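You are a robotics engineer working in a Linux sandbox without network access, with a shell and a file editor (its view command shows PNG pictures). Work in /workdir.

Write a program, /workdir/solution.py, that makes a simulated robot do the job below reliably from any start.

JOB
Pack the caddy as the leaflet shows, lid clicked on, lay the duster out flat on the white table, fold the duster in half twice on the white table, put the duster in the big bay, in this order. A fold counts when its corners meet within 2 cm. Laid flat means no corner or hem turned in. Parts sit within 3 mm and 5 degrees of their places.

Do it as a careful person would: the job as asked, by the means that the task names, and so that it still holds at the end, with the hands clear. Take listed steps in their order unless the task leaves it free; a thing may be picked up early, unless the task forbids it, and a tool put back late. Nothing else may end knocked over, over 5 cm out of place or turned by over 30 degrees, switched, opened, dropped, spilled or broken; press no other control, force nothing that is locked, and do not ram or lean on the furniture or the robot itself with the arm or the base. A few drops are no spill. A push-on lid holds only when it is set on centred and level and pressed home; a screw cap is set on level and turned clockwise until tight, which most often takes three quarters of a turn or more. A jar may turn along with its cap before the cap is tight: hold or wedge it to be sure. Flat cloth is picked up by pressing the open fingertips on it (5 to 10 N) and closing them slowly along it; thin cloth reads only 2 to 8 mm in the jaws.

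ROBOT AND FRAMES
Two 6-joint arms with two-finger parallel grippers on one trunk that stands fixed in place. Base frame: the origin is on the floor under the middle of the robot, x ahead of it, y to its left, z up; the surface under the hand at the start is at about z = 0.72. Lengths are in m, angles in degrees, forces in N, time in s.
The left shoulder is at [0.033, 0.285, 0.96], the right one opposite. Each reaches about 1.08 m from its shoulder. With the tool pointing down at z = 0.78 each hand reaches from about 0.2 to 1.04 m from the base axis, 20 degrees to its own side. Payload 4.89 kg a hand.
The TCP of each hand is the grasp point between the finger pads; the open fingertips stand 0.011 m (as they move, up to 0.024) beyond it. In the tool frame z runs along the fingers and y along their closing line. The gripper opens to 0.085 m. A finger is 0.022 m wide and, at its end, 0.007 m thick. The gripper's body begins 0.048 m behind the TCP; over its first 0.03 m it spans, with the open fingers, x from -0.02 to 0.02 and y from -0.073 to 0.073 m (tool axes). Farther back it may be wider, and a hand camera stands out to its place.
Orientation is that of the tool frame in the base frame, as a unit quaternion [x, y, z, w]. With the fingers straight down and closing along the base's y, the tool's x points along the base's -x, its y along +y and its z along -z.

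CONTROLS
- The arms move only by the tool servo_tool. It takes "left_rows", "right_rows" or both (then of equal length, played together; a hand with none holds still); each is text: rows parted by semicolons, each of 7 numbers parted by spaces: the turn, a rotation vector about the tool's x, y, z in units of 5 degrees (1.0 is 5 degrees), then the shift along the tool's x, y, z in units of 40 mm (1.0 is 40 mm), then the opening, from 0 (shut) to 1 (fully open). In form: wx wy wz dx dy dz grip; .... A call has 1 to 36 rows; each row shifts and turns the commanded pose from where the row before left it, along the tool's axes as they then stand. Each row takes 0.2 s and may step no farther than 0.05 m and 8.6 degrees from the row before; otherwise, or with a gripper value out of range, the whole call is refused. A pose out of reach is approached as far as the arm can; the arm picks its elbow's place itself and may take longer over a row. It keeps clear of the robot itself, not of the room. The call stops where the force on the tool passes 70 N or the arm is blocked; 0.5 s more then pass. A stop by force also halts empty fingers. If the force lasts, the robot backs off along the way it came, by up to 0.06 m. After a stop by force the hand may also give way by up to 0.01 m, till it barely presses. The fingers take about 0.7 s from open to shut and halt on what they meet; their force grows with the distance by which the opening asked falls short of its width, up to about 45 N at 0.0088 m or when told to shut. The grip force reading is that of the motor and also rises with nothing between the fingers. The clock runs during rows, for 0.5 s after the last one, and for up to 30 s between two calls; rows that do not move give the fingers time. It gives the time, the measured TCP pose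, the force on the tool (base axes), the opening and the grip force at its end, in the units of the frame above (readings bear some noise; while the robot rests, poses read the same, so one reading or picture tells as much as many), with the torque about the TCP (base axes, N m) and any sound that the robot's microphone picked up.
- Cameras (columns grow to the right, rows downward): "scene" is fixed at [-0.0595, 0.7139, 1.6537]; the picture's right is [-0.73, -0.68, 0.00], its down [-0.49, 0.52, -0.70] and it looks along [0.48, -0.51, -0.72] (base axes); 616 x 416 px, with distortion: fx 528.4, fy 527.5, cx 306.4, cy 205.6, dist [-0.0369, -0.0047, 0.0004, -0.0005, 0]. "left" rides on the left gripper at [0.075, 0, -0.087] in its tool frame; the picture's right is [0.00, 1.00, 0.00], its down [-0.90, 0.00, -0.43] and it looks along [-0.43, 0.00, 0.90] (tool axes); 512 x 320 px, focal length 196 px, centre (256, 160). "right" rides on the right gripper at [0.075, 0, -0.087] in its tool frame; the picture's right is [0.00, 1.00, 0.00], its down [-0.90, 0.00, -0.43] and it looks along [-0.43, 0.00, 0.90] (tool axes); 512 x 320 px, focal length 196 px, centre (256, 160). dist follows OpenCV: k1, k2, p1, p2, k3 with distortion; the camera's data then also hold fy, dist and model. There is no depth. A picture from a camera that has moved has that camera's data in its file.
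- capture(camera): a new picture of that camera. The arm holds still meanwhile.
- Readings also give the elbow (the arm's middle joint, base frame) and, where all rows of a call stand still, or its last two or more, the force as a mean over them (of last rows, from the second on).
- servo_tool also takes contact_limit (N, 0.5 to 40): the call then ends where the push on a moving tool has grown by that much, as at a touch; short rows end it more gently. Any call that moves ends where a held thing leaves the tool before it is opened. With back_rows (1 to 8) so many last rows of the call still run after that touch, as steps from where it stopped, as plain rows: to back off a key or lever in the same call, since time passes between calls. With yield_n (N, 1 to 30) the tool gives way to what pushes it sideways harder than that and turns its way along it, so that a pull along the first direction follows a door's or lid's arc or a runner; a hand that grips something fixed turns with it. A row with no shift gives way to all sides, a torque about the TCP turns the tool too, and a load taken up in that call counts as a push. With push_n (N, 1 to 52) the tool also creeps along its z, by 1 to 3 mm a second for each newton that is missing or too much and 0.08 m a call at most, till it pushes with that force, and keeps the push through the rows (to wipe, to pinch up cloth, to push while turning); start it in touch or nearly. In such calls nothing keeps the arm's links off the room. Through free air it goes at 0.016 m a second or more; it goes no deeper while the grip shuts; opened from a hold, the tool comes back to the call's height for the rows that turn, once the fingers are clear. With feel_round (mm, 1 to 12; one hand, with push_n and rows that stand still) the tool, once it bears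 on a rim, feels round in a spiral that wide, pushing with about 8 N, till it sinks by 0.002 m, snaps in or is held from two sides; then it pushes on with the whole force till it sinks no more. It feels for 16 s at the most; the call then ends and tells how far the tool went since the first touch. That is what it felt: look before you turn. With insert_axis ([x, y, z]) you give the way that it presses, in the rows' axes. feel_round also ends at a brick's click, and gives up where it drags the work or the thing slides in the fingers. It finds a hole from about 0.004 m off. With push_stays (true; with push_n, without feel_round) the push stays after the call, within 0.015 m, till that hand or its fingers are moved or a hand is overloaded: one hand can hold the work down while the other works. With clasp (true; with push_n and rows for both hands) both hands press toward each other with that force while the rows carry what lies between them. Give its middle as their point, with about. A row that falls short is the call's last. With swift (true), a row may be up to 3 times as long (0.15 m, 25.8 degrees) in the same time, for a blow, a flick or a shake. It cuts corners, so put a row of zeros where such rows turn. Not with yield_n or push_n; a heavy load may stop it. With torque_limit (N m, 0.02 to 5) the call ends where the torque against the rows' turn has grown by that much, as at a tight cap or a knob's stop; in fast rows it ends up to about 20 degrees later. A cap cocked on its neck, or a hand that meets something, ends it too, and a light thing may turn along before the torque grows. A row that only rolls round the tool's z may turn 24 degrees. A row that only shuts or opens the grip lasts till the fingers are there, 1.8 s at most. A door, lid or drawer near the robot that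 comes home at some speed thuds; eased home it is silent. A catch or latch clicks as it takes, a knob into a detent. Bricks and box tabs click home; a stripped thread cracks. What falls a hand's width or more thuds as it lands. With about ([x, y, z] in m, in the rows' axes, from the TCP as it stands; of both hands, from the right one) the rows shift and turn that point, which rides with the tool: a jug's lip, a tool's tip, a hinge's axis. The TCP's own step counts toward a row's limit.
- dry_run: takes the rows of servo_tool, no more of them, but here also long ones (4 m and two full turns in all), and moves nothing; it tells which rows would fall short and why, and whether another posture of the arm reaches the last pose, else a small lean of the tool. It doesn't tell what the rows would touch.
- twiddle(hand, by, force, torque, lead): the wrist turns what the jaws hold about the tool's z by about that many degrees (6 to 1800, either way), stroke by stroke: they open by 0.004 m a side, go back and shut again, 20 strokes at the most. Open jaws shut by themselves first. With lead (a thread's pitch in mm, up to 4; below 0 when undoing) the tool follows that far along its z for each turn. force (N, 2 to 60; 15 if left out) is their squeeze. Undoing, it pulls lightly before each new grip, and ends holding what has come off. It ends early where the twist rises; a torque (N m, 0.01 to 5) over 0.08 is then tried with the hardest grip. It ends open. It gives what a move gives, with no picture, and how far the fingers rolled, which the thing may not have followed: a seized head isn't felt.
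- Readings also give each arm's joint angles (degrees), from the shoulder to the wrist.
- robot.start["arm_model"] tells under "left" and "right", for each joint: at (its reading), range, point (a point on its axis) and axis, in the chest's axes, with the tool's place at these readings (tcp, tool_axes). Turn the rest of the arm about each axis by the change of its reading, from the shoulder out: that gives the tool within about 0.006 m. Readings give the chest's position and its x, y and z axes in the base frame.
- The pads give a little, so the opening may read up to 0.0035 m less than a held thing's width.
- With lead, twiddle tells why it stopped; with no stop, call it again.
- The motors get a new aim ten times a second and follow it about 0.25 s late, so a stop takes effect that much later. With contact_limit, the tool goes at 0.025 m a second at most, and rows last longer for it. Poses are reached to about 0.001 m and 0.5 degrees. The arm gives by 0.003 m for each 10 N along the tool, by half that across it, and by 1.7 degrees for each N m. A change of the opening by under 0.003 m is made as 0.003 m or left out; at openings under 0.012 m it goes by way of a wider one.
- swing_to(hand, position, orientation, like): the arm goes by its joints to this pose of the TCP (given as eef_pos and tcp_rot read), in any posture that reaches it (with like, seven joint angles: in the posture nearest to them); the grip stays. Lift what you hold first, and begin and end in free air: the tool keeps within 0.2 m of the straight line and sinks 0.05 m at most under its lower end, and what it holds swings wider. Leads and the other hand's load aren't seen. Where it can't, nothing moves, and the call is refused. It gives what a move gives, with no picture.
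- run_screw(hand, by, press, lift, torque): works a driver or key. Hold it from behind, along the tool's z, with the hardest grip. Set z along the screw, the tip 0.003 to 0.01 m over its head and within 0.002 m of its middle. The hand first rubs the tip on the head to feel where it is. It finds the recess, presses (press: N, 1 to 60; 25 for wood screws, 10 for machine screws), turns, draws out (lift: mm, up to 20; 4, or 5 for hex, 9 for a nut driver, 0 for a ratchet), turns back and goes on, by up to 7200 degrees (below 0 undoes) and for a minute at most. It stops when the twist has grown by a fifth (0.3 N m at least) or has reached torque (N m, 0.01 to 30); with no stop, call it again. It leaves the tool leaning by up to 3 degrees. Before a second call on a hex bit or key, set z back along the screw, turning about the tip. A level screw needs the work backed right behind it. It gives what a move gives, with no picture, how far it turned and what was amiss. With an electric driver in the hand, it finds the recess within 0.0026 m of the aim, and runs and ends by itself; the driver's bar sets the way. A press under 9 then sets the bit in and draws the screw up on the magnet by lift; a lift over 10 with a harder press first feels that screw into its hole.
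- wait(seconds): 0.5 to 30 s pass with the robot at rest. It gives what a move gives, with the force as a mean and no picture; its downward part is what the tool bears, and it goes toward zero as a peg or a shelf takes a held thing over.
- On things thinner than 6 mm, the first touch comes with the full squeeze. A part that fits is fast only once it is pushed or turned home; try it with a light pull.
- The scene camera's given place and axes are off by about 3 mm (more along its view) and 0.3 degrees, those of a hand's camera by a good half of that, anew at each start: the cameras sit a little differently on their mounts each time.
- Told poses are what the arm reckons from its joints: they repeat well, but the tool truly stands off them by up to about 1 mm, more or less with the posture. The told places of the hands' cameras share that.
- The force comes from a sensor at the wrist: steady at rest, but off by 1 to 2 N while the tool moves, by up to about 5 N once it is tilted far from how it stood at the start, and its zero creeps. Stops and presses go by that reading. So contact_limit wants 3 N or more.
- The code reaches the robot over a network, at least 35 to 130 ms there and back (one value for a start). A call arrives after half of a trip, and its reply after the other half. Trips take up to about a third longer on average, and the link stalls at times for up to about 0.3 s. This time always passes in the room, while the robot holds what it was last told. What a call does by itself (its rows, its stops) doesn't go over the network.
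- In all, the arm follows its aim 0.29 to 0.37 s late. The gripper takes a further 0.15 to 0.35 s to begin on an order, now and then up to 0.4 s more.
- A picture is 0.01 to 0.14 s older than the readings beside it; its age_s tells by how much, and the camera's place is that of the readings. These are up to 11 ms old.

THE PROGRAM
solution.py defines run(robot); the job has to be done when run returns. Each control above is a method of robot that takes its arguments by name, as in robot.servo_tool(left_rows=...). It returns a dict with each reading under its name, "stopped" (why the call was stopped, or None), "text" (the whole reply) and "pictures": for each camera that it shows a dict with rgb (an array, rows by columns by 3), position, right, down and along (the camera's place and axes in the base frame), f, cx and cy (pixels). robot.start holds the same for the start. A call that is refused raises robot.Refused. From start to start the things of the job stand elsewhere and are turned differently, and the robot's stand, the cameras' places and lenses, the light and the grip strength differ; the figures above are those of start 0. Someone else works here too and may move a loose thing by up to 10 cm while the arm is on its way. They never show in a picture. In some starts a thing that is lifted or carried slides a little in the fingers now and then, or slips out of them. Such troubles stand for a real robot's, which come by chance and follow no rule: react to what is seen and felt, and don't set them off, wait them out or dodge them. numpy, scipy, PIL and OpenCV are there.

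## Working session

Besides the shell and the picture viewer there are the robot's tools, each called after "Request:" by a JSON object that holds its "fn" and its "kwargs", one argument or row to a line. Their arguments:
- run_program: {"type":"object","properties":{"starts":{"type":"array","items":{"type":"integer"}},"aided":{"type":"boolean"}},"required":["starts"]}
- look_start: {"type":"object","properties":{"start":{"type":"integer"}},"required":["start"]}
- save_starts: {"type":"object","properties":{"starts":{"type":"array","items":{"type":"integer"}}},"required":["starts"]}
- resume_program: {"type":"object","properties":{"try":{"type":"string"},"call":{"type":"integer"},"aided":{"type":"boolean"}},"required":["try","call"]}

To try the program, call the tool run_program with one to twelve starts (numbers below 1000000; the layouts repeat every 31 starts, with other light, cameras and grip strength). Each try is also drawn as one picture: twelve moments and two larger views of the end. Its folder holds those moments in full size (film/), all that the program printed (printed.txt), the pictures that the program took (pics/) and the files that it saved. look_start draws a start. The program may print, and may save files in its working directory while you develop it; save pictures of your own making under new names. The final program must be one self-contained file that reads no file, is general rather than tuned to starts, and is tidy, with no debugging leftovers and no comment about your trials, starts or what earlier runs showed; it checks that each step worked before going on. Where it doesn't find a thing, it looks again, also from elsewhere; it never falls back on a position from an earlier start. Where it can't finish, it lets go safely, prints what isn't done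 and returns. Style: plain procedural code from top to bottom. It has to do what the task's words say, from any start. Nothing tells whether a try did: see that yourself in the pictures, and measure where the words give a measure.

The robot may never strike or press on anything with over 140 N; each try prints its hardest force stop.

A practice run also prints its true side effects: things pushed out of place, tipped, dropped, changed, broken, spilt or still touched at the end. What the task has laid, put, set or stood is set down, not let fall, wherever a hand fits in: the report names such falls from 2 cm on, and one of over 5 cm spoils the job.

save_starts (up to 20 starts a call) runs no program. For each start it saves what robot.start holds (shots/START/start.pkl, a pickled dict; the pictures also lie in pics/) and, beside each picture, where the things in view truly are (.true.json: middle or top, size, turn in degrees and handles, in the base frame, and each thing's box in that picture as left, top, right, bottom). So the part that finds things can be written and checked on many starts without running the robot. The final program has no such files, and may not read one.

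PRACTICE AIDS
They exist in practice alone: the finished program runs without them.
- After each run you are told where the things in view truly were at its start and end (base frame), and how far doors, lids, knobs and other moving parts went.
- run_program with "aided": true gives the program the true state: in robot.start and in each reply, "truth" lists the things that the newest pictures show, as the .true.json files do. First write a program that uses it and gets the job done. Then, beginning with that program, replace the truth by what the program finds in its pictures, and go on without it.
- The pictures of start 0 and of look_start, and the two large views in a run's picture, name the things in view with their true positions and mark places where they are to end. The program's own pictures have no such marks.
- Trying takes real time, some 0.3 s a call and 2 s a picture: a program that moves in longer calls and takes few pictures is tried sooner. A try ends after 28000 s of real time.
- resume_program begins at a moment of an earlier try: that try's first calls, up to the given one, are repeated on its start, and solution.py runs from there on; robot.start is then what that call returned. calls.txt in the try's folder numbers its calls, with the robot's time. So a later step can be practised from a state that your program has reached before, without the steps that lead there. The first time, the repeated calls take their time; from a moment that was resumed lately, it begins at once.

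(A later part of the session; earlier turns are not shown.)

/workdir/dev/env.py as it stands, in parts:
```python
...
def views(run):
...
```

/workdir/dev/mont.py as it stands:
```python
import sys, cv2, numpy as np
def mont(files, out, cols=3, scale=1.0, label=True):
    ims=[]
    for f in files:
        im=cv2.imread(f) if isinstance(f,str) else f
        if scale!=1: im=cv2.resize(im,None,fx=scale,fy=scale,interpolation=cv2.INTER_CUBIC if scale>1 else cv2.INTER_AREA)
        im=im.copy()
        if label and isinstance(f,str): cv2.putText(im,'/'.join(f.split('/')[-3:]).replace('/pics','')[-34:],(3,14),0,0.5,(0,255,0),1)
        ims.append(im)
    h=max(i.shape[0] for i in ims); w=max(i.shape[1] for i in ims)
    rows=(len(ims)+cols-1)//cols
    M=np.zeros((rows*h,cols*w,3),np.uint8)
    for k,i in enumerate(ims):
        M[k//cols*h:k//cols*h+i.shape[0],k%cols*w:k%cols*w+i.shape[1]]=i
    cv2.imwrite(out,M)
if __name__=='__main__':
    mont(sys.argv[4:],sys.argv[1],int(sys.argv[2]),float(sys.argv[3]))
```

```bash
cd /workdir; cat dev/env.py; cat dev/build.py; cat dev/ed.py; cat dev/story.py; ls dev; python3 dev/story.py 082 | cut -c1-900
```

```text
import glob,pickle,sys,json,os
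sys.path.insert(0,'/workdir/dev')
from mont import mont
def log(*a): pass
for f in sorted(glob.glob('/workdir/src/*.py')): exec(compile(open(f).read(),f,'exec'))
now['shoulder']={h:np.array([0.06,0.42*SIDE[h],0.96]) for h in HANDS}
def views(run):
    V=pickle.load(open(run+'/views.pkl','rb'))
    S=pickle.load(open(run+'/start.pkl','rb')) if os.path.exists(run+'/start.pkl') else {}
    for h in HANDS:
        f=glob.glob(run+'/pics/000_%s.png'%h); mine=[v for v in V if v['hand']==h]
        if h in S or f or mine: learn_tint(h, S[h] if h in S else cv2.imread(f[0])[...,::-1] if f else cv2.imdecode(mine[0]['png'],1))
    for v in V:
        v['rgb']=cv2.imdecode(v['png'],1); v['free']=gripper_free(v); v['colour']=balanced(v)
    return V
def runs(n): return sorted(glob.glob('/workdir/runs/%03d_*'%n),key=lambda d:(len(d),d))
def show(colour):
    return np.ascontiguousarray(np.clip(colour[::-1,::-1,::-1]*200,0,255).astype(np.uint8))
def px(grid,p):
    c=(np.asarray(p)[:2]-grid['low'])/grid['cell']
    return (int(round(grid['shape'][1]-1-c[1])),int(round(grid['shape'][0]-1-c[0])))
now["places"]={}; now["feet"]={}; now["held"]=[]
exec(open("/workdir/dev/lab.py").read())
import sys,glob
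parts=[a for a in sys.argv[1:] if a!='final']
src=sorted(glob.glob('/workdir/src/*.py'))
s=''.join(open(f).read() for f in src)
if 'final' in sys.argv:
    s=''.join(l for l in s.splitlines(True) if not l.rstrip().endswith('# dev'))
else:
    s+=''.join('\n\n'+open(f).read() for f in parts)+open('/workdir/dev/wrap.py').read()
open('/workdir/solution.py','w').write(s)
compile(s,'solution.py','exec')
def sub(f,a,b):
    s=open(f).read(); assert s.count(a)==1,(f,a,s.count(a)); open(f,'w').write(s.replace(a,b))
def cut(f,a,b,new=''):
    s=open(f).read(); i=s.index(a); j=s.index(b,i) if b else len(s); open(f,'w').write(s[:i]+new+s[j:])
A='src/a_motion.py'; B='src/b_pictures.py'; C='src/c_things.py'; D='src/d_packing.py'; E='src/e_duster_look.py'; F='src/f_duster.py'
G='src/g_folds.py'; H='src/h_run.py'
import sys,re,glob
for d in sorted(glob.glob('/workdir/runs/%s_*'%sys.argv[1])):
    if len(sys.argv)>2 and d[-3:] not in sys.argv[2:]: continue
    t=0; out=[]; last=None
    for l in open(d+'/log.txt'):
        m=re.match(r'#\d+ (\d+\.\d+) ',l)
        if m: t=float(m.group(1))
        if l.startswith('SPOT'): out.append('[%d]'%t)
        elif l.startswith('SHEET '): last=float(l.split()[1]); out.append('%d'%round(last*100))
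        elif l.startswith('IRON'): out.append('i')
        elif l.startswith('UNCURL'): out.append('u')
        elif l.startswith('SQUARE'): out.append('q')
        elif l.startswith('LAY'):
            n=l.count('[')-2; out.append('L%d%s'%(n,'c' if 'way [1.0' in l else '')+'#'+l.split()[1])
        elif l.startswith('MEET'):
            w=l.split(); d6=eval(l[l.index('['):l.index(']')+1])
            if w[1]!='trouble': out.append('%s(%s)@%d'%(w[1].upper(),'' if w[1]=='flat' else d6[1] if w[1]=='fold1' else d6[-1],t))
        elif l.startswith('ROUGH') and int(l.split()[1])>120: out.append('r'+l.split()[1])
        elif l.startswith('SAY ear'): out.append('EAR')
        elif l.startswith('TROUBLE'): out.append('<<%s @%d>>\n     '%(l[8:].strip()[:70],t))
        elif l.startswith('DONE'): out.append('DONE')
    print(d[-3:],' '.join(out))
be.py
build.py
ch.py
chain.py
e.py
ed.py
env.py
f_047.py
f_049.py
f_053.py
f_056.py
f_057.py
f_066.py
f_069.py
f_old.py
fb
fe.py
fk
fl
g_069.py
g_072.py
geo.py
h1.py
h2.py
heaps.py
hem.pkl
lab.py
lay.py
lib0.py
lk
mock.py
mont.py
names.py
old_f.txt
pk.py
plough.py
pt.py
queue.txt
sheet319.pkl
sm
src_075
src_080
src_081
story.py
t.py
t2.py
tab.py
tips.py
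tl
v2.py
vb.py
vc.py
vf.py
vg.py
vl.py
vo.py
vp.py
vq.py
vr.py
vs.py
vs2.py
vt.py
vx.py
vz.py
wrap.py
x1.py
x10.py
x11.py
x12.py
x13.py
x14.py
x15.py
x16.py
x2.py
x20.py
x21.py
x22.py
x23.py
x24.py
x25.py
x3.py
x4.py
x5.py
x6.py
x7.py
x8.py
x9.py
470 [184] 18 L2#25 47 L2#34 98 u u FLAT()@403 L2c#51 FOLD1(7)@470 FOLD2(10)@576 <<the corners did not meet in fold 2 @576>>
      25 L1#76 33 L2c#81 <<the duster is not to be seen @712>>
      <<the duster is not to be seen @721>>
      <<the duster is not to be seen @730>>
      <<the duster is not to be seen @738>>
      <<the duster is not to be seen @746>>
      <<the duster is not to be seen @755>>
      <<the duster would not lie flat @759>>
      <<the duster is not to be seen @772>>
      <<the duster is not to be seen @787>>
      <<the duster is not to be seen @802>>
      <<the duster is not to be seen @816>>
      <<the duster is not to be seen @831>>
      <<the duster is not to be seen @846>>
      <<the duster is not to be seen @861>>
      <<the duster is not to be seen @875>>
      <<the duster is not to be seen @890>>
      <<the duster is not to be seen @905>>
     
474 [193] 23 L2c#24 57 L2c#34 91 i 91 i 99 u FLAT()@415 L2c#53 FOLD1(41)@489 <<the corners did not meet in fold 1 @489>>
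      52 L2c#68 <<the pinch did not take @520>>
      52 L2c#70 <<the pinch did not take @542>>
      51 L1#72 <<the pinch did not take @564>>
      51 L1#74 32 L2c#79 54 L2c#88 100 FLAT()@770 L2c#99 FOLD1(5)@833 FOLD2(16)@940 BAY(14)@1061 DONE <<again @1061>>
      L0#142 27 L2c#147 35 L2c#156 37 L2c#165 36 L1#174 33 L1#179 <<the pinch did not take @1399>>
      32 L2#181 85 i
475 [199] 17 L1#24 21 L2#29 60 L2#39 96 u L2c#53 98 FLAT()@509 L2c#64 FOLD1(9)@572 FOLD2(11)@672 BAY(11)@786 DONE <<again @786>>
      L0#105 24 L1#110 36 L2c#115 42 L2c#124 47 L2c#133 47 L2c#142 <<the duster slipped @1110>>
      <<the duster is not to be seen @1128>>
      <<the duster is not to be seen @1136>>
      <<the duster is not to be seen @1145>>
      <<the duster is not to be seen @1153>>
      <<the duster is not to be seen @1161>>
      <<the duster would not lie flat @1164>>
      <<the duster is not to be seen @1177>>
      <<the duster is not to be seen @1191>>
      <<the duster is not to be seen @1205>>
      <<the duster is not to be seen @1219>>
      <<the duster is not to be seen @1233>>
      <<the duster is not to be seen @1247>>
      <<the duster is not to be seen @1261>>
      <<the duster is not to be seen @1275>>
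      <<the duster is not to be seen @1289>>
      <<the duster is not to be seen @1303>>
     
477 [197] 16 L2c#25 48 L2c#35 100 u q FLAT()@421 L2c#51 FOLD1(5)@492 FOLD2(15)@600 <<the corners did not meet in fold 2 @600>>
      25 L1#77 52 L2c#82 84 i 83 i 83 L2c#96 101 FLAT()@837 L2c#107 FOLD1(8)@899 FOLD2(17)@1005 <<the corners did not meet in fold 2 @1005>>
      26 L1#133 <<the pinch did not take @1034>>
      26 L1#135 27 L1#140 40 L2c#145 49 L2c#154 83 L2c#163 100 i 102 u L2c#179 101 FLAT()@1469 L2c#190
478 [170] 23 L2#24 32 L2#34 64 L2c#43 67 L2c#52 <<the pinch did not take @417>>
      66 L1#55 44 L1#60 53 L2c#65 89 i 92 i 92 i 93 i 93 i 94 i 94 u u L2c#92 99 FLAT()@812 L2c#103 FOLD1(15)@877 <<the corners did not meet in fold 1 @877>>
      50 L2c#118 97 i 98 FLAT()@985 L2c#131 FOLD1(6)@1049 FOLD2(21)@1159 BAY(18)@1246 DONE <<again @1246>>
      L0#168 23 L2c#173 27 L1#182 27 L2c#187 38 L2c#196
479 [182] 14 L1#25 31 L2c#30 49 L2c#40 78 L2c#50 95 i 95 i 95 i 94 L2c#65 89 i 91 i 92 i 97 u FLAT()@647 L2c#85 L2c#89 FOLD1(7)@767 FOLD2(26)@897 BAY(23)@979 DONE <<again @979>>
      L0#126 30 L2c#131 37 L2c#140 49 L2c#149 98 FLAT()@1252 L2c#160 FOLD1(6)@1316 <<the corners did not meet in fold 1 @1316>>
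      47 L2c#173 88 i 88 i 95 i 95 i 95 i 96 i 96 L2c#196
480 [157] 16 L1#26 31 L2c#31 45 L2c#40 98 FLAT()@342 L2c#51 FOLD1(11)@399 <<the corners did not meet in fold 1 @399>>
      48 L2c#64 87 i 90 i 96 L2c#79 98 FLAT()@599 L2c#90 FOLD1(20)@659 <<the corners did not meet in fold 1 @659>>
      48 L2c#103 <<the pinch did not take @698>>
      47 L2c#106 97 q FLAT()@797 L2c#119 FOLD1(7)@863 FOLD2(12)@991 BAY(13)@1072 DONE <<again @1072>>
      L0#157 19 L1#162 24 L1#167 39 L2c#172 38 L2c#181 95 i 47 i 51 i 52 i 52 i 54 i 55 L2c#202
482 [191] 14 L1#25 30 L2c#30 50 L2c#40 98 FLAT()@392 L2c#51 FOLD1(5)@461 <<the corners did not meet in fold 1 @461>>
      49 L2c#64 89 i 94 i 98 u u q FLAT()@664 L2c#87 FOLD1(6)@731 <<the corners did not meet in fold 1 @731>>
      48 L2c#101 <<the pinch did not take @772>>
      48 L2c#104 99 q FLAT()@879 L2c#117 FOLD1(13)@947 FOLD2(16)@1086 BAY(15)@1205 DONE <<again @1205>>
      L0#161 26 L2c#166 34 L2c#175 90 i 90 i 90 i 90 i 90 L2c#192
483 [158] 19 L1#26 29 L2c#31 76 L2c#40 100 FLAT()@358 L2c#51 FOLD1(11)@422 FOLD2(10)@547 BAY(11)@669 DONE <<again @669>>
      L0#97 28 L2c#102 38 L2c#112 69 L2c#121 83 L2c#130 98 FLAT()@1003 L2c#141 <<the arm did not get where it was sent (stopped in row 18 (right hand): @1041>>
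      16 L2c#146 38 L2c#155 96 u FLAT()@1254 L2c#169 FOLD1(26)@1319 <<the corners did not meet in fold 1 @1319>>
      48 L2c#184 88 i 91 i 95 L2c#199
484 [184] 23 L1#26 39 L2c#31 85 i 84 i 84 L2c#44 83 L2c#53 101 u u FLAT()@536 L2c#70 FOLD1(9)@610 r878 EAR <<the corners did not meet in fold 2 @754>>
      25 L1#101 40 L2c#106 36 L2c#115 47 L2c#124 97 u L2c#139 100 FLAT()@1143 L2c#150 FOLD1(15)@1213 <<the corners did not meet in fold 2 @1330>>
      25 L1#177 <<the arm did not get where it was sent (stopped in row 27 (right hand): @1369>>
      31 L2#179 38 L2#189
485 [200] 19 L2c#25 59 L2c#34 99 u FLAT()@378 L2c#48 FOLD1(6)@441 FOLD2(10)@547 BAY(11)@634 DONE <<again @634>>
      L0#83 32 L2c#88 32 L2c#97 42 L2c#106 64 L2c#115 65 L2c#124 99 q FLAT()@1077 L2c#137 FOLD1(14)@1145 <<the corners did not meet in fold 1 @1145>>
      50 L2c#152 <<the pinch did not take @1185>>
      48 L2c#155 88 i 88 i 98 FLAT()@1299 L2c#170 FOLD1(6)@1365 FOLD2(12)@1483 <<the corners did not meet in fold 2 @1483>>
      25 L1#196
486 [181] 17 L1#25 33 L2c#30 66 L2c#39 90 i 97 FLAT()@413 L2c#52 FOLD1(8)@482 FOLD2(15)@601 BAY(14)@694 DONE <<again @694>>
      L0#87 25 L2c#92 38 L2c#101 88 i 94 i 94 i 94 i 94 L2c#118 99 FLAT()@1056 L2c#129 FOLD1(3)@1123 <<the corners did not meet in fold 2 @1240>>
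      25 L1#154 36 L2c#159 45 L2c#168 46 L2c#178
```

```bash
cd /workdir; for d in runs/082_*; do echo == $d; grep -E "^(CHECK|LANDED|MEET (fold|trouble|bay)|TROUBLE the (corners|arm)|BAY)" $d/log.txt | grep -v "MEET trouble" | cut -c1-220 | head -30; done 2>&1 | head -170
```

```text
== runs/082_start470
CHECK 1 [-0.0007, -0.0002, -0.0028, 0.0071] [0.0062, 0.0055, 0.0024, 0.0007] [0.0016, 0.0007, 0.0032, 0.0009]
MEET fold1 [5, 7, 329, 334, 335, 340] z[1, 1, 1, 1] 0.51 0.733
LANDED 0.0072 0.1691
CHECK 2 [0.0013, 0.0045, 0.0046, 0.0117] [0.0007, 0.002, 0.004, 0.0023] [0.0013, 0.001, 0.0015, 0.0006]
MEET fold2 [3, 3, 6, 8, 8, 10] z[5, 4, 1, 1] 0.27 0.734
TROUBLE the corners did not meet in fold 2
== runs/082_start474
CHECK 1 [-0.0015, 0.0083, -0.0002, 0.0157] [0.019, 0.008, 0.0024, 0.0033] [0.0031, 0.0009, 0.0072, 0.0132]
MEET fold1 [21, 41, 311, 332, 332, 353] z[1, 2, 1, 9] 0.53 0.736
TROUBLE the corners did not meet in fold 1
CHECK 1 [-0.0002, 0.0013, -0.0011, 0.0076] [0.0051, 0.0085, 0.0017, 0.0011] [0.0024, 0.0007, 0.0033, 0.001]
MEET fold1 [5, 5, 329, 331, 334, 336] z[1, 2, 5, 1] 0.51 0.735
LANDED 0.0052 0.1664
CHECK 2 [0.0018, 0.0042, 0.0049, 0.0075] [0.0024, 0.0008, 0.0045, 0.0026] [0.0019, 0.0018, 0.001, 0.0007]
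MEET fold2 [5, 6, 6, 12, 13, 16] z[1, 2, 7, 13] 0.27 0.745
BAY [0.0027, 0.004, -0.0007, 0.0025] [0.0013, 0.0062, 0.0005, 0.0044] [0.0017, 0.0009, 0.0013, 0.0016] [0.0887, 0.0896]
MEET bay [3, 4, 7, 13, 14, 14] z[7, 8, 11, 17] 0.27 0.751
== runs/082_start475
CHECK 1 [0.0005, 0.0008, -0.0028, 0.0025] [0.0076, 0.0023, 0.0017, 0.0025] [0.0016, 0.0007, 0.0024, 0.0012]
MEET fold1 [6, 9, 330, 333, 334, 337] z[1, 1, 9, 1] 0.51 0.73
LANDED 0.006 0.1665
CHECK 2 [0.0019, 0.005, 0.0051, 0.008] [0.0007, 0.0042, 0.0036, 0.0008] [0.0019, 0.0015, 0.0014, 0.0006]
MEET fold2 [6, 9, 9, 9, 11, 11] z[1, 9, 1, 1] 0.27 0.738
BAY [0.012, 0.0046, 0.0088, 0.0025] [0.0045, 0.0036, 0.003, 0.0048] [0.0019, 0.0007, 0.0015, 0.0012] [0.0927, 0.0892]
MEET bay [6, 6, 7, 8, 10, 11] z[7, 14, 7, 7] 0.26 0.744
== runs/082_start477
CHECK 1 [0.0012, 0.0013, 0.0015, 0.0076] [0.0063, 0.0021, 0.0013, 0.0008] [0.0016, 0.0007, 0.0021, 0.001]
MEET fold1 [2, 5, 334, 335, 336, 337] z[4, 1, 3, 5] 0.52 0.73
LANDED 0.011 0.1628
CHECK 2 [0.0049, 0.0055, 0.0064, 0.01] [0.0014, 0.0035, 0.0031, 0.0011] [0.0015, 0.0018, 0.0017, 0.0006]
MEET fold2 [1, 5, 6, 9, 14, 15] z[1, 3, 1, 1] 0.26 0.74
TROUBLE the corners did not meet in fold 2
CHECK 1 [0.0003, 0.0038, 0.0009, 0.0069] [0.0072, 0.0063, 0.002, 0.0013] [0.0026, 0.0007, 0.0022, 0.001]
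MEET fold1 [6, 8, 329, 331, 333, 335] z[4, 9, 5, 1] 0.5 0.736
LANDED 0.011 0.1673
CHECK 2 [0.0071, 0.0077, 0.0091, 0.011] [0.002, 0.0013, 0.007, 0.0034] [0.0006, 0.0021, 0.0013, 0.0019]
MEET fold2 [5, 5, 12, 14, 16, 17] z[1, 5, 9, 0] 0.26 0.738
TROUBLE the corners did not meet in fold 2
== runs/082_start478
CHECK 1 [-0.0028, -0.0012, -0.0014, 0.0058] [0.0048, 0.0113, 0.0025, 0.0017] [0.0018, 0.0014, 0.002, 0.0007]
MEET fold1 [7, 15, 321, 328, 331, 338] z[1, 9, 12, 1] 0.5 0.734
TROUBLE the corners did not meet in fold 1
CHECK 1 [-0.0017, -0.0001, 0.0019, 0.0019] [0.0046, 0.0024, 0.0017, 0.0063] [0.0011, 0.002, 0.001, 0.0019]
MEET fold1 [5, 6, 329, 332, 334, 337] z[5, 3, 8, 4] 0.5 0.729
LANDED 0.0038 0.1678
CHECK 2 [0.0038, 0.004, 0.0047, 0.005] [0.0017, 0.0024, 0.0038, 0.0017] [0.0019, 0.0013, 0.0017, 0.0006]
MEET fold2 [4, 5, 6, 19, 21, 21] z[1, 20, 2, 2] 0.27 0.74
BAY [0.0009, 0.0033, 0.004, 0.0017] [0.0061, 0.0008, 0.0043, 0.0016] [0.0011, 0.0012, 0.0014, 0.0008] [0.0918, 0.0922]
MEET bay [3, 4, 6, 17, 18, 18] z[7, 23, 7, 7] 0.26 0.743
== runs/082_start479
CHECK 1 [-0.002, -0.0007, -0.004, 0.0017] [0.0066, 0.0068, 0.0016, 0.0012] [0.0024, 0.001, 0.0026, 0.0011]
MEET fold1 [6, 7, 329, 329, 330, 330] z[8, 7, 1, 1] 0.51 0.73
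LANDED 0.0053 0.1625
CHECK 2 [-0.0021, -0.0005, 0.0029, 0.0038] [0.0022, 0.0017, 0.0015, 0.0056] [0.0006, 0.0018, 0.0008, 0.0014]
MEET fold2 [4, 4, 5, 24, 25, 26] z[2, 1, 1, 22] 0.25 0.742
BAY [0.0045, 0.0053, -0.0022, 0.0008] [0.0059, 0.0029, 0.0042, 0.0018] [0.0011, 0.0009, 0.0014, 0.0015] [0.095, 0.089]
MEET bay [1, 3, 4, 21, 22, 23] z[8, 7, 7, 26] 0.25 0.746
CHECK 1 [-0.008, 0.0003, -0.0093, 0.0036] [0.008, 0.0108, 0.0028, 0.0009] [0.0031, 0.0009, 0.0145, 0.001]
MEET fold1 [3, 6, 326, 328, 329, 331] z[1, 7, 9, 1] 0.49 0.746
TROUBLE the corners did not meet in fold 1
== runs/082_start480
CHECK 1 [-0.004, -0.0009, -0.0104, 0.0022] [0.0071, 0.0057, 0.0018, 0.0024] [0.002, 0.0009, 0.0064, 0.0015]
MEET fold1 [6, 11, 329, 333, 336, 340] z[2, 1, 1, 1] 0.5 0.741
TROUBLE the corners did not meet in fold 1
CHECK 1 [-0.0033, -0.0001, -0.0145, 0.0017] [0.007, 0.002, 0.0021, 0.0094] [0.0017, 0.0016, 0.0017, 0.003]
MEET fold1 [8, 20, 332, 333, 335, 335] z[1, 1, 1, 5] 0.49 0.738
TROUBLE the corners did not meet in fold 1
CHECK 1 [-0.0012, -0.0008, -0.0069, 0.0031] [0.0073, 0.0018, 0.0012, 0.0067] [0.001, 0.0016, 0.0009, 0.0024]
MEET fold1 [5, 7, 328, 333, 334, 339] z[2, 1, 1, 1] 0.5 0.733
LANDED 0.0033 0.1608
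CHECK 2 [-0.0033, -0.0023, -0.0005, 0.0039] [0.0028, 0.0016, 0.0019, 0.0028] [0.0014, 0.0008, 0.0023, 0.0007]
MEET fold2 [6, 8, 8, 9, 9, 12] z[1, 2, 9, 9] 0.27 0.743
BAY [0.0014, 0.0078, 0.0025, -0.0069] [0.0029, 0.0016, 0.0068, 0.0023] [0.0027, 0.0011, 0.0024, 0.0015] [0.092, 0.091]
MEET bay [7, 7, 8, 8, 9, 13] z[7, 8, 14, 16] 0.25 0.749
== runs/082_start482
CHECK 1 [-0.001, 0.0002, -0.0082, 0.0036] [0.0077, 0.0015, 0.0004, 0.0058] [0.001, 0.0071, 0.0011, 0.0022]
MEET fold1 [1, 5, 331, 332, 335, 336] z[2, 1, 1, 2] 0.5 0.737
TROUBLE the corners did not meet in fold 1
CHECK 1 [-0.0184, 0.0055, -0.0042, 0.0065] [0.0093, 0.0022, 0.0021, 0.0089] [0.0008, 0.0132, 0.0009, 0.0027]
MEET fold1 [3, 6, 328, 330, 334, 336] z[1, 1, 1, 1] 0.49 0.749
TROUBLE the corners did not meet in fold 1
CHECK 1 [0.0005, 0.0022, 0.0001, 0.0063] [0.0085, 0.0084, 0.0014, 0.0006] [0.0019, 0.001, 0.0012, 0.001]
MEET fold1 [4, 13, 329, 332, 336, 339] z[1, 1, 1, 1] 0.51 0.735
LANDED 0.0087 0.1639
CHECK 2 [0.0005, 0.0031, 0.0052, 0.0084] [0.0014, 0.0012, 0.0019, 0.0019] [0.0014, 0.0009, 0.0008, 0.0007]
MEET fold2 [1, 5, 15, 16, 16, 16] z[1, 1, 14, 14] 0.27 0.736
BAY [0.0102, 0.0054, 0.0081, -0.0024] [0.0018, 0.0011, 0.0025, 0.0006] [0.001, 0.0009, 0.0018, 0.0008] [0.092, 0.0907]
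MEET bay [1, 2, 14, 14, 14, 15] z[7, 7, 17, 16] 0.25 0.743
== runs/082_start483
CHECK 1 [-0.0023, 0.0006, -0.002, 0.0028] [0.0057, 0.0053, 0.0018, 0.0007] [0.0021, 0.0007, 0.0022, 0.0017]
MEET fold1 [6, 11, 328, 331, 332, 335] z[1, 1, 6, 11] 0.51 0.731
LANDED 0.0058 0.1662
CHECK 2 [0.0016, 0.0036, 0.007, 0.0073] [0.0026, 0.0013, 0.0022, 0.0022] [0.0007, 0.0017, 0.0008, 0.0011]
MEET fold2 [4, 7, 9, 9, 10, 10] z[10, 1, 2, 2] 0.26 0.734
BAY [0.0058, 0.0081, 0.0026, 0.0078] [0.0037, 0.0038, 0.0033, 0.0035] [0.0013, 0.0016, 0.0008, 0.0015] [0.0928, 0.0909]
MEET bay [1, 5, 7, 8, 10, 11] z[13, 7, 7, 9] 0.26 0.743
TROUBLE the arm did not get where it was sent (stopped in row 18 (right hand): the held thing left the tool; the commanded pose is now the measured one)
CHECK 1 [-0.016, -0.0075, -0.0004, 0.015] [0.0109, 0.0186, 0.0079, 0.0012] [0.0032, 0.002, 0.0093, 0.0009]
MEET fold1 [10, 26, 317, 327, 334, 344] z[3, 7, 1, 1] 0.49 0.743
TROUBLE the corners did not meet in fold 1
== runs/082_start484
CHECK 1 [-0.0014, -0.0003, -0.0039, 0.006] [0.0069, 0.0019, 0.0015, 0.0068] [0.0009, 0.0028, 0.0007, 0.0032]
MEET fold1 [2, 9, 329, 331, 337, 339] z[2, 1, 1, 3] 0.5 0.734
LANDED 0.019 0.1552
TROUBLE the corners did not meet in fold 2
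CHECK 1 [-0.0014, -0.0001, 0.0011, 0.0058] [0.0068, 0.0079, 0.0011, 0.001] [0.0018, 0.0008, 0.0023, 0.0013]
MEET fold1 [1, 15, 332, 333, 335, 336] z[1, 15, 3, 3] 0.5 0.735
LANDED 0.0048 0.1716
TROUBLE the corners did not meet in fold 2
TROUBLE the arm did not get where it was sent (stopped in row 27 (right hand): the held thing left the tool; the commanded pose is now the measured one)
== runs/082_start485
CHECK 1 [0.0003, 0.0014, -0.0008, 0.0036] [0.0046, 0.0052, 0.0024, 0.0014] [0.0025, 0.0009, 0.0027, 0.0007]
MEET fold1 [2, 6, 329, 331, 334, 336] z[1, 2, 2, 1] 0.51 0.729
LANDED 0.0026 0.1636
CHECK 2 [-0.0011, 0.0019, 0.0021, 0.0055] [0.0011, 0.0023, 0.0003, 0.0025] [0.0013, 0.001, 0.0016, 0.0006]
MEET fold2 [3, 4, 5, 6, 9, 10] z[11, 6, 2, 1] 0.25 0.734
BAY [-0.0016, 0.0043, 0.0029, -0.0002] [0.0031, 0.0018, 0.0027, 0.0018] [0.0015, 0.0009, 0.0018, 0.0012] [0.0981, 0.0946]
MEET bay [1, 5, 5, 6, 11, 11] z[17, 12, 7, 7] 0.26 0.742
CHECK 1 [-0.0037, -0.0014, -0.0001, 0.0103] [0.0046, 0.001, 0.0024, 0.0105] [0.0012, 0.0036, 0.0012, 0.0015]
MEET fold1 [7, 14, 326, 333, 335, 342] z[2, 1, 1, 3] 0.51 0.738
TROUBLE the corners did not meet in fold 1
CHECK 1 [-0.0017, 0.0012, -0.0048, 0.0071] [0.0098, 0.0086, 0.0027, 0.0006] [0.0032, 0.0013, 0.0033, 0.0013]
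MEET fold1 [4, 6, 330, 332, 334, 336] z[1, 1, 1, 1] 0.5 0.733
LANDED 0.0105 0.1637
CHECK 2 [0.0005, 0.002, 0.0051, 0.0105] [0.0016, 0.0024, 0.0037, 0.0033] [0.0011, 0.001, 0.0012, 0.0008]
MEET fold2 [2, 7, 7, 9, 9, 12] z[9, 3, 2, 1] 0.27 0.733
TROUBLE the corners did not meet in fold 2
== runs/082_start486
CHECK 1 [-0.0034, -0.0009, -0.0038, 0.0028] [0.0053, 0.0011, 0.0019, 0.0058] [0.0014, 0.0039, 0.0009, 0.002]
MEET fold1 [6, 8, 328, 330, 332, 334] z[1, 5, 9, 1] 0.5 0.734
LANDED 0.0042 0.168
CHECK 2 [-0.001, 0.002, 0.0024, 0.0036] [0.0022, 0.0013, 0.0041, 0.0007] [0.0014, 0.0007, 0.0015, 0.0005]
MEET fold2 [2, 3, 4, 13, 14, 15] z[1, 2, 2, 10] 0.27 0.736
BAY [-0.0012, 0.0006, 0.0019, 0.0043] [0.0093, 0.0006, 0.0027, 0.0035] [0.0012, 0.0011, 0.0007, 0.0018] [0.087, 0.091]
MEET bay [1, 5, 6, 11, 14, 14] z[7, 7, 7, 14] 0.26 0.74
CHECK 1 [-0.0014, 0.0002, -0.004, 0.0036] [0.0068, 0.0067, 0.0011, 0.0011] [0.002, 0.0012, 0.0034, 0.0009]
MEET fold1 [3, 3, 332, 333, 335, 336] z[1, 1, 2, 1] 0.5 0.734
LANDED 0.0064 0.1702
TROUBLE the corners did not meet in fold 2
```

```bash
cd /workdir; sed -n 278,293p src/f_duster.py; cat dev/wrap.py; grep -n "TROUBLE the arm" -B14 runs/082_start483/log.txt | cut -c1-420
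```

```text
def carry_through(robot, stations, speed=0.15, within=0.04):
    go(robot, routes_of(stations), within, speed=speed, rest=2)
    if min(width(hand) for hand in stations[0]) < 0.0005:
        raise Trouble("the duster slipped")


def let_go(robot, lay):
    """Open the jaws forward, lift them off, and stroke each pinched edge flat."""
    ends = {hand: where(hand) for hand in lay["grips"]}
    places = {hand: {"at": tips(hand)[:2], "out": stroke_way(lay, hand), "step": 0.0} for hand in ends}
    for hand in ends: snap(robot, hand)  # dev
    play(robot, {hand: sweep(hand, p, places[hand], 0.0, 0.04, 0.008) for hand, p in ends.items()})
    go(robot, {hand: leaned_to_reach(hand, raised(where(hand), 0.05)) for hand in ends}, 0.03)
    for hand in ends: snap(robot, hand)  # dev
    for hand, place in places.items():
        if 0 < span_of(lay) < 0.25:


# ---- development only
import pickle, traceback, time as _time
_log = open('log.txt', 'w')
_views = []
TRUTH = {}
TN = {'tin': 'little wax tin', 'lid': 'red wax lid', 'cork': 'cork block', 'brush': 'wax brush', 'stick': 'dark filler stick', 'caddy': 'polishing caddy', 'holder': 'brush holder'}
def log(*a):
    print(*[np.round(x, 4).tolist() if isinstance(x, np.ndarray) else (round(x, 4) if isinstance(x, float) else x) for x in a], file=_log, flush=True)
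def print_(*a):
    log('PRINT', *a); print(*a)
def log_lay(lay):
    if _views: _views[-1]['lay'] = lay
    log('LAY', len(_views) - 1, np.array(lay.get('note', 0), float), 'cost', lay['cost'], 'way', lay['way'], 'spin', lay['spin'], *lay['poses'].values())
def true_skew(sheet):
    if 'duster' not in TRUTH: return 0.0
    K = np.array(TRUTH['duster']['own_corners'])[:, :2]
    K = K[[np.argmin(np.linalg.norm(K - c, axis=1)) for c in sheet['corners']]]
    return np.array([length(K[0] - K[2]), length(K[1] - K[3])])
class Logged:
    def __init__(self, robot):
        self.robot = robot; self.start = robot.start; self.Refused = robot.Refused; self.n = 0
        for t in robot.start.get('truth', []): TRUTH[t['name']] = t
    def __getattr__(self, name):
        def call(**kw):
            if now.get('clock', 0) > LIMIT and min(now['opening'].values()) > 0.004: raise TimeoutError('limit')
            r = getattr(self.robot, name)(**kw)
            self.n += 1
            for t in r.get('truth', []): TRUTH[t['name']] = t
            who = '<'.join(f.name for f in traceback.extract_stack()[-2:-7:-1] if f.name not in ('play', 'move', 'go', 'run', '<module>', '_run', 'snap'))
            if name == 'dry_run':
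                log('#%d' % self.n, 'dry', r['text'].replace('\n', ' | ')[:260])
            elif name == 'capture' and kw['camera'] == 'scene': pass
            elif name == 'capture':
                d = [t for t in r.get('truth', []) if t['name'] == 'duster']
                log('#%d' % self.n, 'capture', len(_views), kw['camera'], who, *([d[0]['own_corners'], d[0]['lies_open'], d[0]['top_z']] if d else []))
            else:
                s = ''
                for h in HANDS:
                    if h + '_rows' in kw or (name != 'servo_tool' and h + '_eef_pos' in r):
                        if h + '_eef_pos' not in r: continue
                        p = pose_from_axes(np.array(r[h + '_eef_pos']), Rotation.from_quat(r[h + '_tcp_rot']).as_matrix(), 0)
                        s += ' %s%d[%.4f %.4f %.4f|%.1f %.1f %.1f] F%s w%.4f' % (h[0].upper(), kw.get(h + '_rows', '').count(';') + 1, *p, r[h + '_force'], r[h + '_grip_width'])
                        if 'press' in who or 'pinch' in who or 'smooth' in who: s += ' T%s' % r[h + '_torque']
                if 'duster' in TRUTH and not any(f.name == 'pack_caddy' for f in traceback.extract_stack()) and 'overhead' not in who: s += '\n   K ' + str(np.round(np.array(TRUTH['duster']['own_corners']) * 1000).astype(int).tolist())
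                extra = [l for l in r['text'].split('\n') if not l.startswith(('clock', 'left_', 'right_', 'chest', 'left joints', 'right joints', 'stops so far'))]
                log('#%d' % self.n, r.get('clock'), who, {k: v for k, v in kw.items() if not k.endswith('_rows')} or '', s, *extra)
            return r
        return call
_snap = snap
def snap(robot, hand):
    v = _snap(robot, hand)
    _views.append({**{k: x for k, x in v.items() if k not in ('colour', 'free', 'rgb')}, 'png': cv2.imencode('.png', v['rgb'])[1], 'truth': dict(TRUTH), 'call': robot.n,
                   'who': [f.name for f in traceback.extract_stack()[-2:-7:-1]]})
    return v
_run = run
def run(robot):
    try:
        pickle.dump({h: p['rgb'] for h, p in robot.start.get('pictures', {}).items()}, open('start.pkl', 'wb'))
        _run(Logged(robot))
    except Exception:
        log(traceback.format_exc()); print(traceback.format_exc().splitlines()[-1][:200])
    finally:
        pickle.dump(_views, open('views.pkl', 'wb'))
1064-#572 1031.9 pinch<take_hold<fold_in_half   L2[0.6492 0.0021 0.7462|88.4 -0.9 0.3] F[1.0, -0.8, 0.5] w0.0075 T[0.11, 0.1, 0.03] R2[0.6304 -0.2765 0.7470|88.4 -0.4 0.4] F[0.5, 0.4, 0.0] w0.0073 T[-0.04, 0.11, 0.01]
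1065-   K [[797, 23, 727], [779, -307, 721], [487, -295, 721], [507, 33, 721]]
1066-#573 1033.2 set_jaws<pinch<take_hold<fold_in_half   L1[0.6493 0.0020 0.7459|88.4 -0.8 0.3] F[0.9, -0.8, 2.3] w0.0020 T[0.11, 0.12, 0.03] R1[0.6304 -0.2765 0.7470|88.4 -0.4 0.4] F[0.6, 0.3, 0.0] w0.0020 T[-0.02, 0.12, 0.01]
1067-   K [[795, 24, 727], [778, -306, 721], [487, -295, 721], [506, 33, 721]]
1068-PINCH right 0.049 0.0001 [0.0, 0.0] 0.002
1069-#574 capture 142 right pinch<take_hold<fold_in_half [[0.795, 0.024, 0.727], [0.778, -0.306, 0.721], [0.487, -0.295, 0.721], [0.506, 0.033, 0.721]] 0.87 0.741
1070-PINCH left 0.049 0.0001 [0.0, 0.0] 0.002
1071-#575 capture 143 left pinch<take_hold<fold_in_half [[0.795, 0.024, 0.727], [0.778, -0.306, 0.721], [0.487, -0.295, 0.721], [0.506, 0.033, 0.721]] 0.87 0.741
1072-HALVES pinch (-148 -162 1) (143 -165 1) (-138 166 1) (151 165 7)
1073-#576 1037.2 carry_through<fold_in_half   L16[0.4156 -0.0060 0.9169|89.8 0.2 -0.0] F[0.6, -0.9, -0.7] w0.0020 R16[0.4129 -0.2833 0.9174|89.8 -0.1 0.1] F[0.9, 0.3, 1.0] w0.0020
1074-   K [[428, 19, 746], [424, -304, 742], [411, -309, 741], [411, 17, 743]]
1075-HALVES hang (-3 -164 21) (10 -159 22) (-4 162 23) (13 164 26)
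1076-#577 1041.3 carry_through<fold_in_half   L23[0.5872 -0.0055 0.7597|90.3 -0.1 -0.1] F[-0.7, -0.6, -0.9] w0.0020 R23[0.5856 -0.2826 0.7607|90.3 -0.3 0.2] F[0.6, 0.3, 0.4] w0.0000
1077-   K [[465, 71, 721], [455, -222, 595], [446, -224, 599], [465, 68, 722]] stopped in row 18 (right hand): the held thing left the tool; the commanded pose is now the measured one
1078:TROUBLE the arm did not get where it was sent (stopped in row 18 (right hand): the held thing left the tool; the commanded pose is now the measured one)
```

```bash
cd /workdir; grep -n "TROUBLE the duster is not" -B42 -m1 runs/082_start470/log.txt | cut -c1-260; echo; grep -n "^SHEET 0.4[67]" -B22 runs/082_start480/log.txt | tail -24 | cut -c1-260
```

```text
618-#342 capture 83 right pinch<take_hold<lay_out_flat [[0.695, -0.405, 0.72], [0.673, -0.14, 0.732], [0.72, -0.044, 0.73], [0.702, -0.143, 0.725]] 0.3 0.755
619-#343 665.5 carry_through<hang_and_lay   L19[0.4136 -0.0540 1.0677|-89.0 0.0 -0.2] F[0.1, 0.3, -0.7] w0.0032 R19[0.4157 -0.3110 1.0707|-89.1 -0.2 -0.2] F[0.0, 0.6, 0.5] w0.0020
620-   K [[407, -323, 1037], [383, -64, 1073], [413, 14, 983], [413, -70, 1046]]
621-#344 668.1 drawn_taut<hang_and_lay<lay_out_flat {'contact_limit': 3}  L20[0.4138 -0.0346 1.0689|-89.0 0.0 -0.2] F[-0.3, -1.3, -0.3] w0.0032 R20[0.4153 -0.3306 1.0705|-89.1 -0.2 -0.2] F[-0.2, 2.5, 0.8] w0.0020
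622-   K [[406, -342, 1037], [383, -56, 1062], [428, 28, 978], [413, -51, 1048]] stopped in row 10 (right hand): the force on the tool changed by as much as was asked; the commanded pose now lies on the row's line, as far along as the tool got
623-SPAN 0.258 0.288 stopped in row 10 (right hand): the force on the tool changed by as much as was asked; the commanded pose now lies on the row's line, as far along as the tool got
624-#345 669.5 carry_through<hang_and_lay   L3[0.4139 -0.0376 1.0687|-89.0 -0.1 -0.1] F[-0.2, 0.3, -0.6] w0.0032 R3[0.4137 -0.3263 1.0687|-89.1 -0.2 -0.2] F[-0.2, 0.7, -0.2] w0.0020
625-   K [[404, -338, 1035], [383, -56, 1065], [425, 27, 979], [413, -54, 1048]]
626-#346 675.7 carry_through<hang_and_lay   L27[0.7957 -0.0385 0.7543|-89.6 0.2 0.3] F[-0.9, -0.3, 2.4] w0.0032 R27[0.7948 -0.3249 0.7521|-89.6 -0.2 0.3] F[-1.2, 0.2, 1.5] w0.0020
627-   K [[783, -337, 721], [764, -56, 751], [752, 39, 721], [795, -55, 733]]
628-#347 capture 84 left let_go<hang_and_lay<lay_out_flat [[0.783, -0.337, 0.721], [0.764, -0.056, 0.751], [0.752, 0.039, 0.721], [0.795, -0.055, 0.733]] 0.23 0.765
629-#348 capture 85 right let_go<hang_and_lay<lay_out_flat [[0.783, -0.337, 0.721], [0.764, -0.056, 0.751], [0.752, 0.039, 0.721], [0.795, -0.055, 0.733]] 0.23 0.765
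630-#349 682.7 let_go<hang_and_lay<lay_out_flat<stow_duster   L6[0.8153 -0.0381 0.7514|-89.6 -0.1 0.4] F[-0.6, 0.5, -0.5] w0.0400 R6[0.8149 -0.3250 0.7502|-89.6 -0.2 0.4] F[0.8, -0.4, 0.2] w0.0404
631-   K [[785, -332, 724], [830, -81, 766], [751, 40, 721], [801, -48, 730]]
632-#350 683.9 let_go<hang_and_lay   L2[0.8153 -0.0378 0.8010|-89.6 0.1 0.4] F[-0.2, 0.3, -1.0] w0.0400 R2[0.8144 -0.3250 0.8000|-89.6 -0.2 0.4] F[-0.2, -0.6, -0.1] w0.0404
633-   K [[785, -332, 724], [887, -56, 721], [751, 40, 721], [801, -48, 730]]
634-#351 capture 86 left let_go<hang_and_lay<lay_out_flat [[0.785, -0.332, 0.724], [0.887, -0.056, 0.721], [0.751, 0.04, 0.721], [0.801, -0.048, 0.73]] 0.37 0.755
635-#352 capture 87 right let_go<hang_and_lay<lay_out_flat [[0.785, -0.332, 0.724], [0.887, -0.056, 0.721], [0.751, 0.04, 0.721], [0.801, -0.048, 0.73]] 0.37 0.755
636-#353 686.1 stroke_flat<let_go   L6[0.7575 -0.0393 0.7547|-89.4 4.5 0.3] F[0.1, 0.9, 0.3] w0.0128
637-   K [[784, -331, 724], [887, -56, 721], [754, 40, 721], [801, -44, 734]]
638-#354 687.9 stroke_flat<let_go<hang_and_lay<lay_out_flat {'push_n': 8, 'push_stays': True}  L5[0.7586 -0.0397 0.7461|-89.6 4.6 0.3] F[-2.1, 2.4, 10.4] w0.0132
639-   K [[783, -331, 724], [887, -56, 721], [755, 41, 721], [802, -46, 738]]
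640-#355 693.4 stroke_flat<let_go<hang_and_lay<lay_out_flat {'push_n': 8}  L15[0.7961 -0.0391 0.7285|-89.8 1.3 0.5] F[-1.0, -0.3, 7.9] w0.0864
641-   K [[779, -331, 724], [904, -63, 721], [789, 36, 721], [836, -48, 729]]
642-#356 695.1 stroke_flat<let_go   L2[0.7959 -0.0387 0.7744|-89.7 1.1 0.5] F[-0.2, 0.4, -1.0] w0.0760
643-   K [[779, -331, 724], [905, -65, 722], [798, 19, 721], [830, -45, 744]]
644-#357 capture 88 left stroke_flat<let_go<hang_and_lay [[0.779, -0.331, 0.724], [0.905, -0.065, 0.722], [0.798, 0.019, 0.721], [0.831, -0.043, 0.743]] 0.34 0.78
645-#358 697.2 stroke_flat<let_go   R6[0.7567 -0.3256 0.7540|-89.5 4.1 0.3] F[-0.7, 0.6, 1.1] w0.0132
646-   K [[779, -331, 725], [905, -65, 722], [799, 18, 721], [835, -30, 730]]
647-#359 699.0 stroke_flat<let_go<hang_and_lay<lay_out_flat {'push_n': 8, 'push_stays': True}  R5[0.7569 -0.3255 0.7451|-89.5 4.1 0.3] F[-0.4, 0.6, 1.8] w0.0136
648-   K [[779, -331, 725], [905, -65, 722], [799, 18, 721], [835, -30, 730]]
649-#360 703.2 stroke_flat<let_go<hang_and_lay<lay_out_flat {'push_n': 8}  R15[0.7942 -0.3249 0.7311|-89.6 0.7 0.1] F[-5.4, -0.8, 9.7] w0.0856
650-   K [[841, -331, 720], [906, -64, 721], [799, 18, 721], [835, -30, 730]]
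651-#361 704.3 stroke_flat<let_go   R2[0.7947 -0.3254 0.7778|-89.7 1.0 0.5] F[-0.4, 0.4, 0.5] w0.0840
652-   K [[822, -333, 721], [906, -64, 721], [799, 18, 721], [835, -30, 730]]
653-#362 capture 89 right stroke_flat<let_go<hang_and_lay [[0.822, -0.333, 0.721], [0.906, -0.064, 0.721], [0.799, 0.018, 0.721], [0.835, -0.03, 0.73]] 0.33 0.785
654-#363 709.5 overhead<look_at_duster   L21[0.4507 0.4518 1.0776|0.0 -0.2 -0.1] F[0.0, 0.3, -1.0] w0.0844 R21[0.7328 -0.1815 1.1108|0.2 -10.0 -0.4] F[-0.7, -0.1, 0.7] w0.0840
655-#364 capture 90 right overhead<look_at_duster<lay_out_flat [[0.561, 0.391, 0.751], [0.466, 0.387, 0.84], [0.41, 0.459, 1.011], [0.498, 0.502, 0.874]] 0.14 1.077
656-#365 711.1 overhead<look_at_duster   L3[0.4505 0.4507 1.0797|-0.1 -0.2 -0.1] F[-0.1, 0.6, -0.7] w0.0832 R3[0.7341 -0.1826 1.1415|-0.2 -10.1 0.5] F[-1.2, 0.2, -0.3] w0.0840
657-#366 capture 91 right overhead<look_at_duster<lay_out_flat [[0.384, 0.411, 0.415], [0.627, 0.39, 0.3], [0.497, 0.453, 0.022], [0.505, 0.572, 0.205]] 0.18 0.415
658-#367 712.9 overhead<look_at_duster   L4[0.4501 0.4498 1.0806|-0.1 0.6 -0.1] F[-0.3, 0.5, -0.8] w0.0832 R4[0.7096 -0.1913 1.2243|0.2 -7.3 0.9] F[-1.1, 0.1, 0.8] w0.0840
659-#368 capture 92 right overhead<look_at_duster<lay_out_flat [[0.489, 0.607, 0.019], [0.659, 0.444, 0.019], [0.495, 0.455, 0.018], [0.544, 0.561, 0.022]] 0.26 0.086
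660:TROUBLE the duster is not to be seen

--
1432-   K [[786, -293, 721], [465, -291, 729], [462, 39, 721], [749, 3, 736]] stopped in row 2 (right hand): the held thing left the tool; the commanded pose is now the measured one
1433-#760 1340.7 stroke_flat<let_go   R1[0.7398 -0.2685 0.7817|87.7 0.2 -0.0] F[-0.8, -0.1, -1.0] w0.0840
1434-   K [[786, -293, 721], [465, -291, 729], [462, 39, 721], [749, 3, 736]]
1435-#761 capture 189 right stroke_flat<let_go<hang_and_lay [[0.786, -0.293, 0.721], [0.465, -0.291, 0.729], [0.462, 0.039, 0.721], [0.749, 0.003, 0.736]] 0.96 0.736
1436-#762 1345.2 overhead<look_at_duster   L19[0.4508 0.4511 1.0797|-0.2 -0.1 -0.3] F[-1.3, -0.3, -0.4] w0.0840 R19[0.6802 -0.1303 1.1110|0.0 -10.0 -0.1] F[-0.2, -0.8, -1.1] w0.0840
1437-#763 capture 190 right overhead<look_at_duster<lay_out_flat [[0.786, -0.293, 0.721], [0.465, -0.291, 0.729], [0.462, 0.039, 0.721], [0.749, 0.003, 0.736]] 0.96 0.736
1438-SHEET 0.9463 [0.3263, 0.3181, 0.3185, 0.3264] [0.0051, 0.0045, 0.0207, 0.0063] [0.0012, 0.0012, 0.0025, 0.002] [0.4088, 0.4639] [1.0, 9.0, 1.0, 16.0]
1439-IRON [0.7626, 0.0146] [0.7088, 0.7054] 0.0207
1440-#764 dry every row is in reach
1441-#765 1348.3 with_either_hand<smooth_out   L11[0.4496 0.4500 1.0802|0.3 0.2 0.2] F[-0.9, -0.1, 0.0] w0.0840 T[0.01, -0.15, 0.0] R11[0.7270 -0.0211 0.8027|-45.2 -0.1 -0.1] F[0.2, 0.0, -0.5] w0.0840 T[-0.02, 0.05, 0.03]
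1442-   K [[786, -293, 721], [465, -291, 729], [462, 39, 721], [749, 3, 736]]
1443-#766 1349.9 stroke_flat<with_either_hand   R5[0.7300 -0.0181 0.7538|-45.1 3.2 3.3] F[-1.0, -0.3, -0.1] w0.0137
1444-   K [[786, -293, 721], [465, -291, 729], [462, 39, 721], [749, 3, 736]]
1445-#767 1351.6 stroke_flat<with_either_hand<smooth_out<lay_out_flat {'push_n': 8, 'push_stays': True}  R5[0.7308 -0.0168 0.7454|-45.1 3.0 2.7] F[-1.6, -2.4, 9.6] w0.0137 T[-0.07, -0.03, 0.06]
1446-   K [[786, -293, 721], [465, -291, 729], [462, 39, 721], [749, 3, 736]]
1447-#768 1356.2 stroke_flat<with_either_hand<smooth_out<lay_out_flat {'push_n': 8}  R15[0.7575 0.0097 0.7273|-45.2 0.8 0.5] F[0.4, 0.3, 5.3] w0.0871 T[0.03, 0.06, 0.06]
1448-   K [[797, -282, 721], [475, -279, 729], [473, 49, 721], [800, 51, 730]]
1449-#769 1357.9 stroke_flat<with_either_hand   R2[0.7569 0.0089 0.7741|-45.2 0.7 0.5] F[-0.2, 0.6, -0.8] w0.0857
1450-   K [[807, -271, 721], [481, -275, 729], [481, 55, 721], [798, 51, 778]]
1451-#770 capture 191 right stroke_flat<with_either_hand<smooth_out [[0.807, -0.271, 0.721], [0.481, -0.275, 0.729], [0.481, 0.055, 0.721], [0.798, 0.051, 0.778]] 0.95 0.778
1452-#771 1361.4 overhead<look_at_duster   L14[0.4507 0.4489 1.0802|-0.2 0.2 0.2] F[-1.0, -0.3, -0.3] w0.0840 R14[0.6812 -0.1270 1.1114|-0.1 -10.2 0.1] F[-0.2, 1.0, -0.9] w0.0844
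1453-#772 capture 192 right overhead<look_at_duster<smooth_out [[0.835, -0.065, 0.722], [0.577, -0.208, 0.733], [0.674, 0.072, 0.721], [0.827, 0.009, 0.749]] 0.49 0.773
1454:SHEET 0.4747 [0.2259, 0.2454, 0.2543, 0.2832] [0.0187, 0.0438, 0.03, 0.0407] [0.0223, 0.0231, 0.0458, 0.0087] [0.331, 0.2114] [2.0, 13.0, 1.0, 29.0]
```

```bash
cd /workdir/dev; cat mont.py; cat > t2.py <<'E'
from env import *
A=views('/workdir/runs/082_start470'); B=views('/workdir/runs/082_start480')
ims=[A[88]['rgb'],A[89]['rgb'],B[191]['rgb'],B[189]['rgb']]
ims=[cv2.resize(np.ascontiguousarray(i[...,::-1]),None,fx=1.5,fy=1.5) for i in ims]
cv2.imwrite('/workdir/view/a.png',np.vstack([np.hstack(ims[:2]),np.hstack(ims[2:])]))
E
python3 t2.py
```

```text
import sys, cv2, numpy as np
def mont(files, out, cols=3, scale=1.0, label=True):
    ims=[]
    for f in files:
        im=cv2.imread(f) if isinstance(f,str) else f
        if scale!=1: im=cv2.resize(im,None,fx=scale,fy=scale,interpolation=cv2.INTER_CUBIC if scale>1 else cv2.INTER_AREA)
        im=im.copy()
        if label and isinstance(f,str): cv2.putText(im,'/'.join(f.split('/')[-3:]).replace('/pics','')[-34:],(3,14),0,0.5,(0,255,0),1)
        ims.append(im)
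    h=max(i.shape[0] for i in ims); w=max(i.shape[1] for i in ims)
    rows=(len(ims)+cols-1)//cols
    M=np.zeros((rows*h,cols*w,3),np.uint8)
    for k,i in enumerate(ims):
        M[k//cols*h:k//cols*h+i.shape[0],k%cols*w:k%cols*w+i.shape[1]]=i
    cv2.imwrite(out,M)
if __name__=='__main__':
    mont(sys.argv[4:],sys.argv[1],int(sys.argv[2]),float(sys.argv[3]))
```

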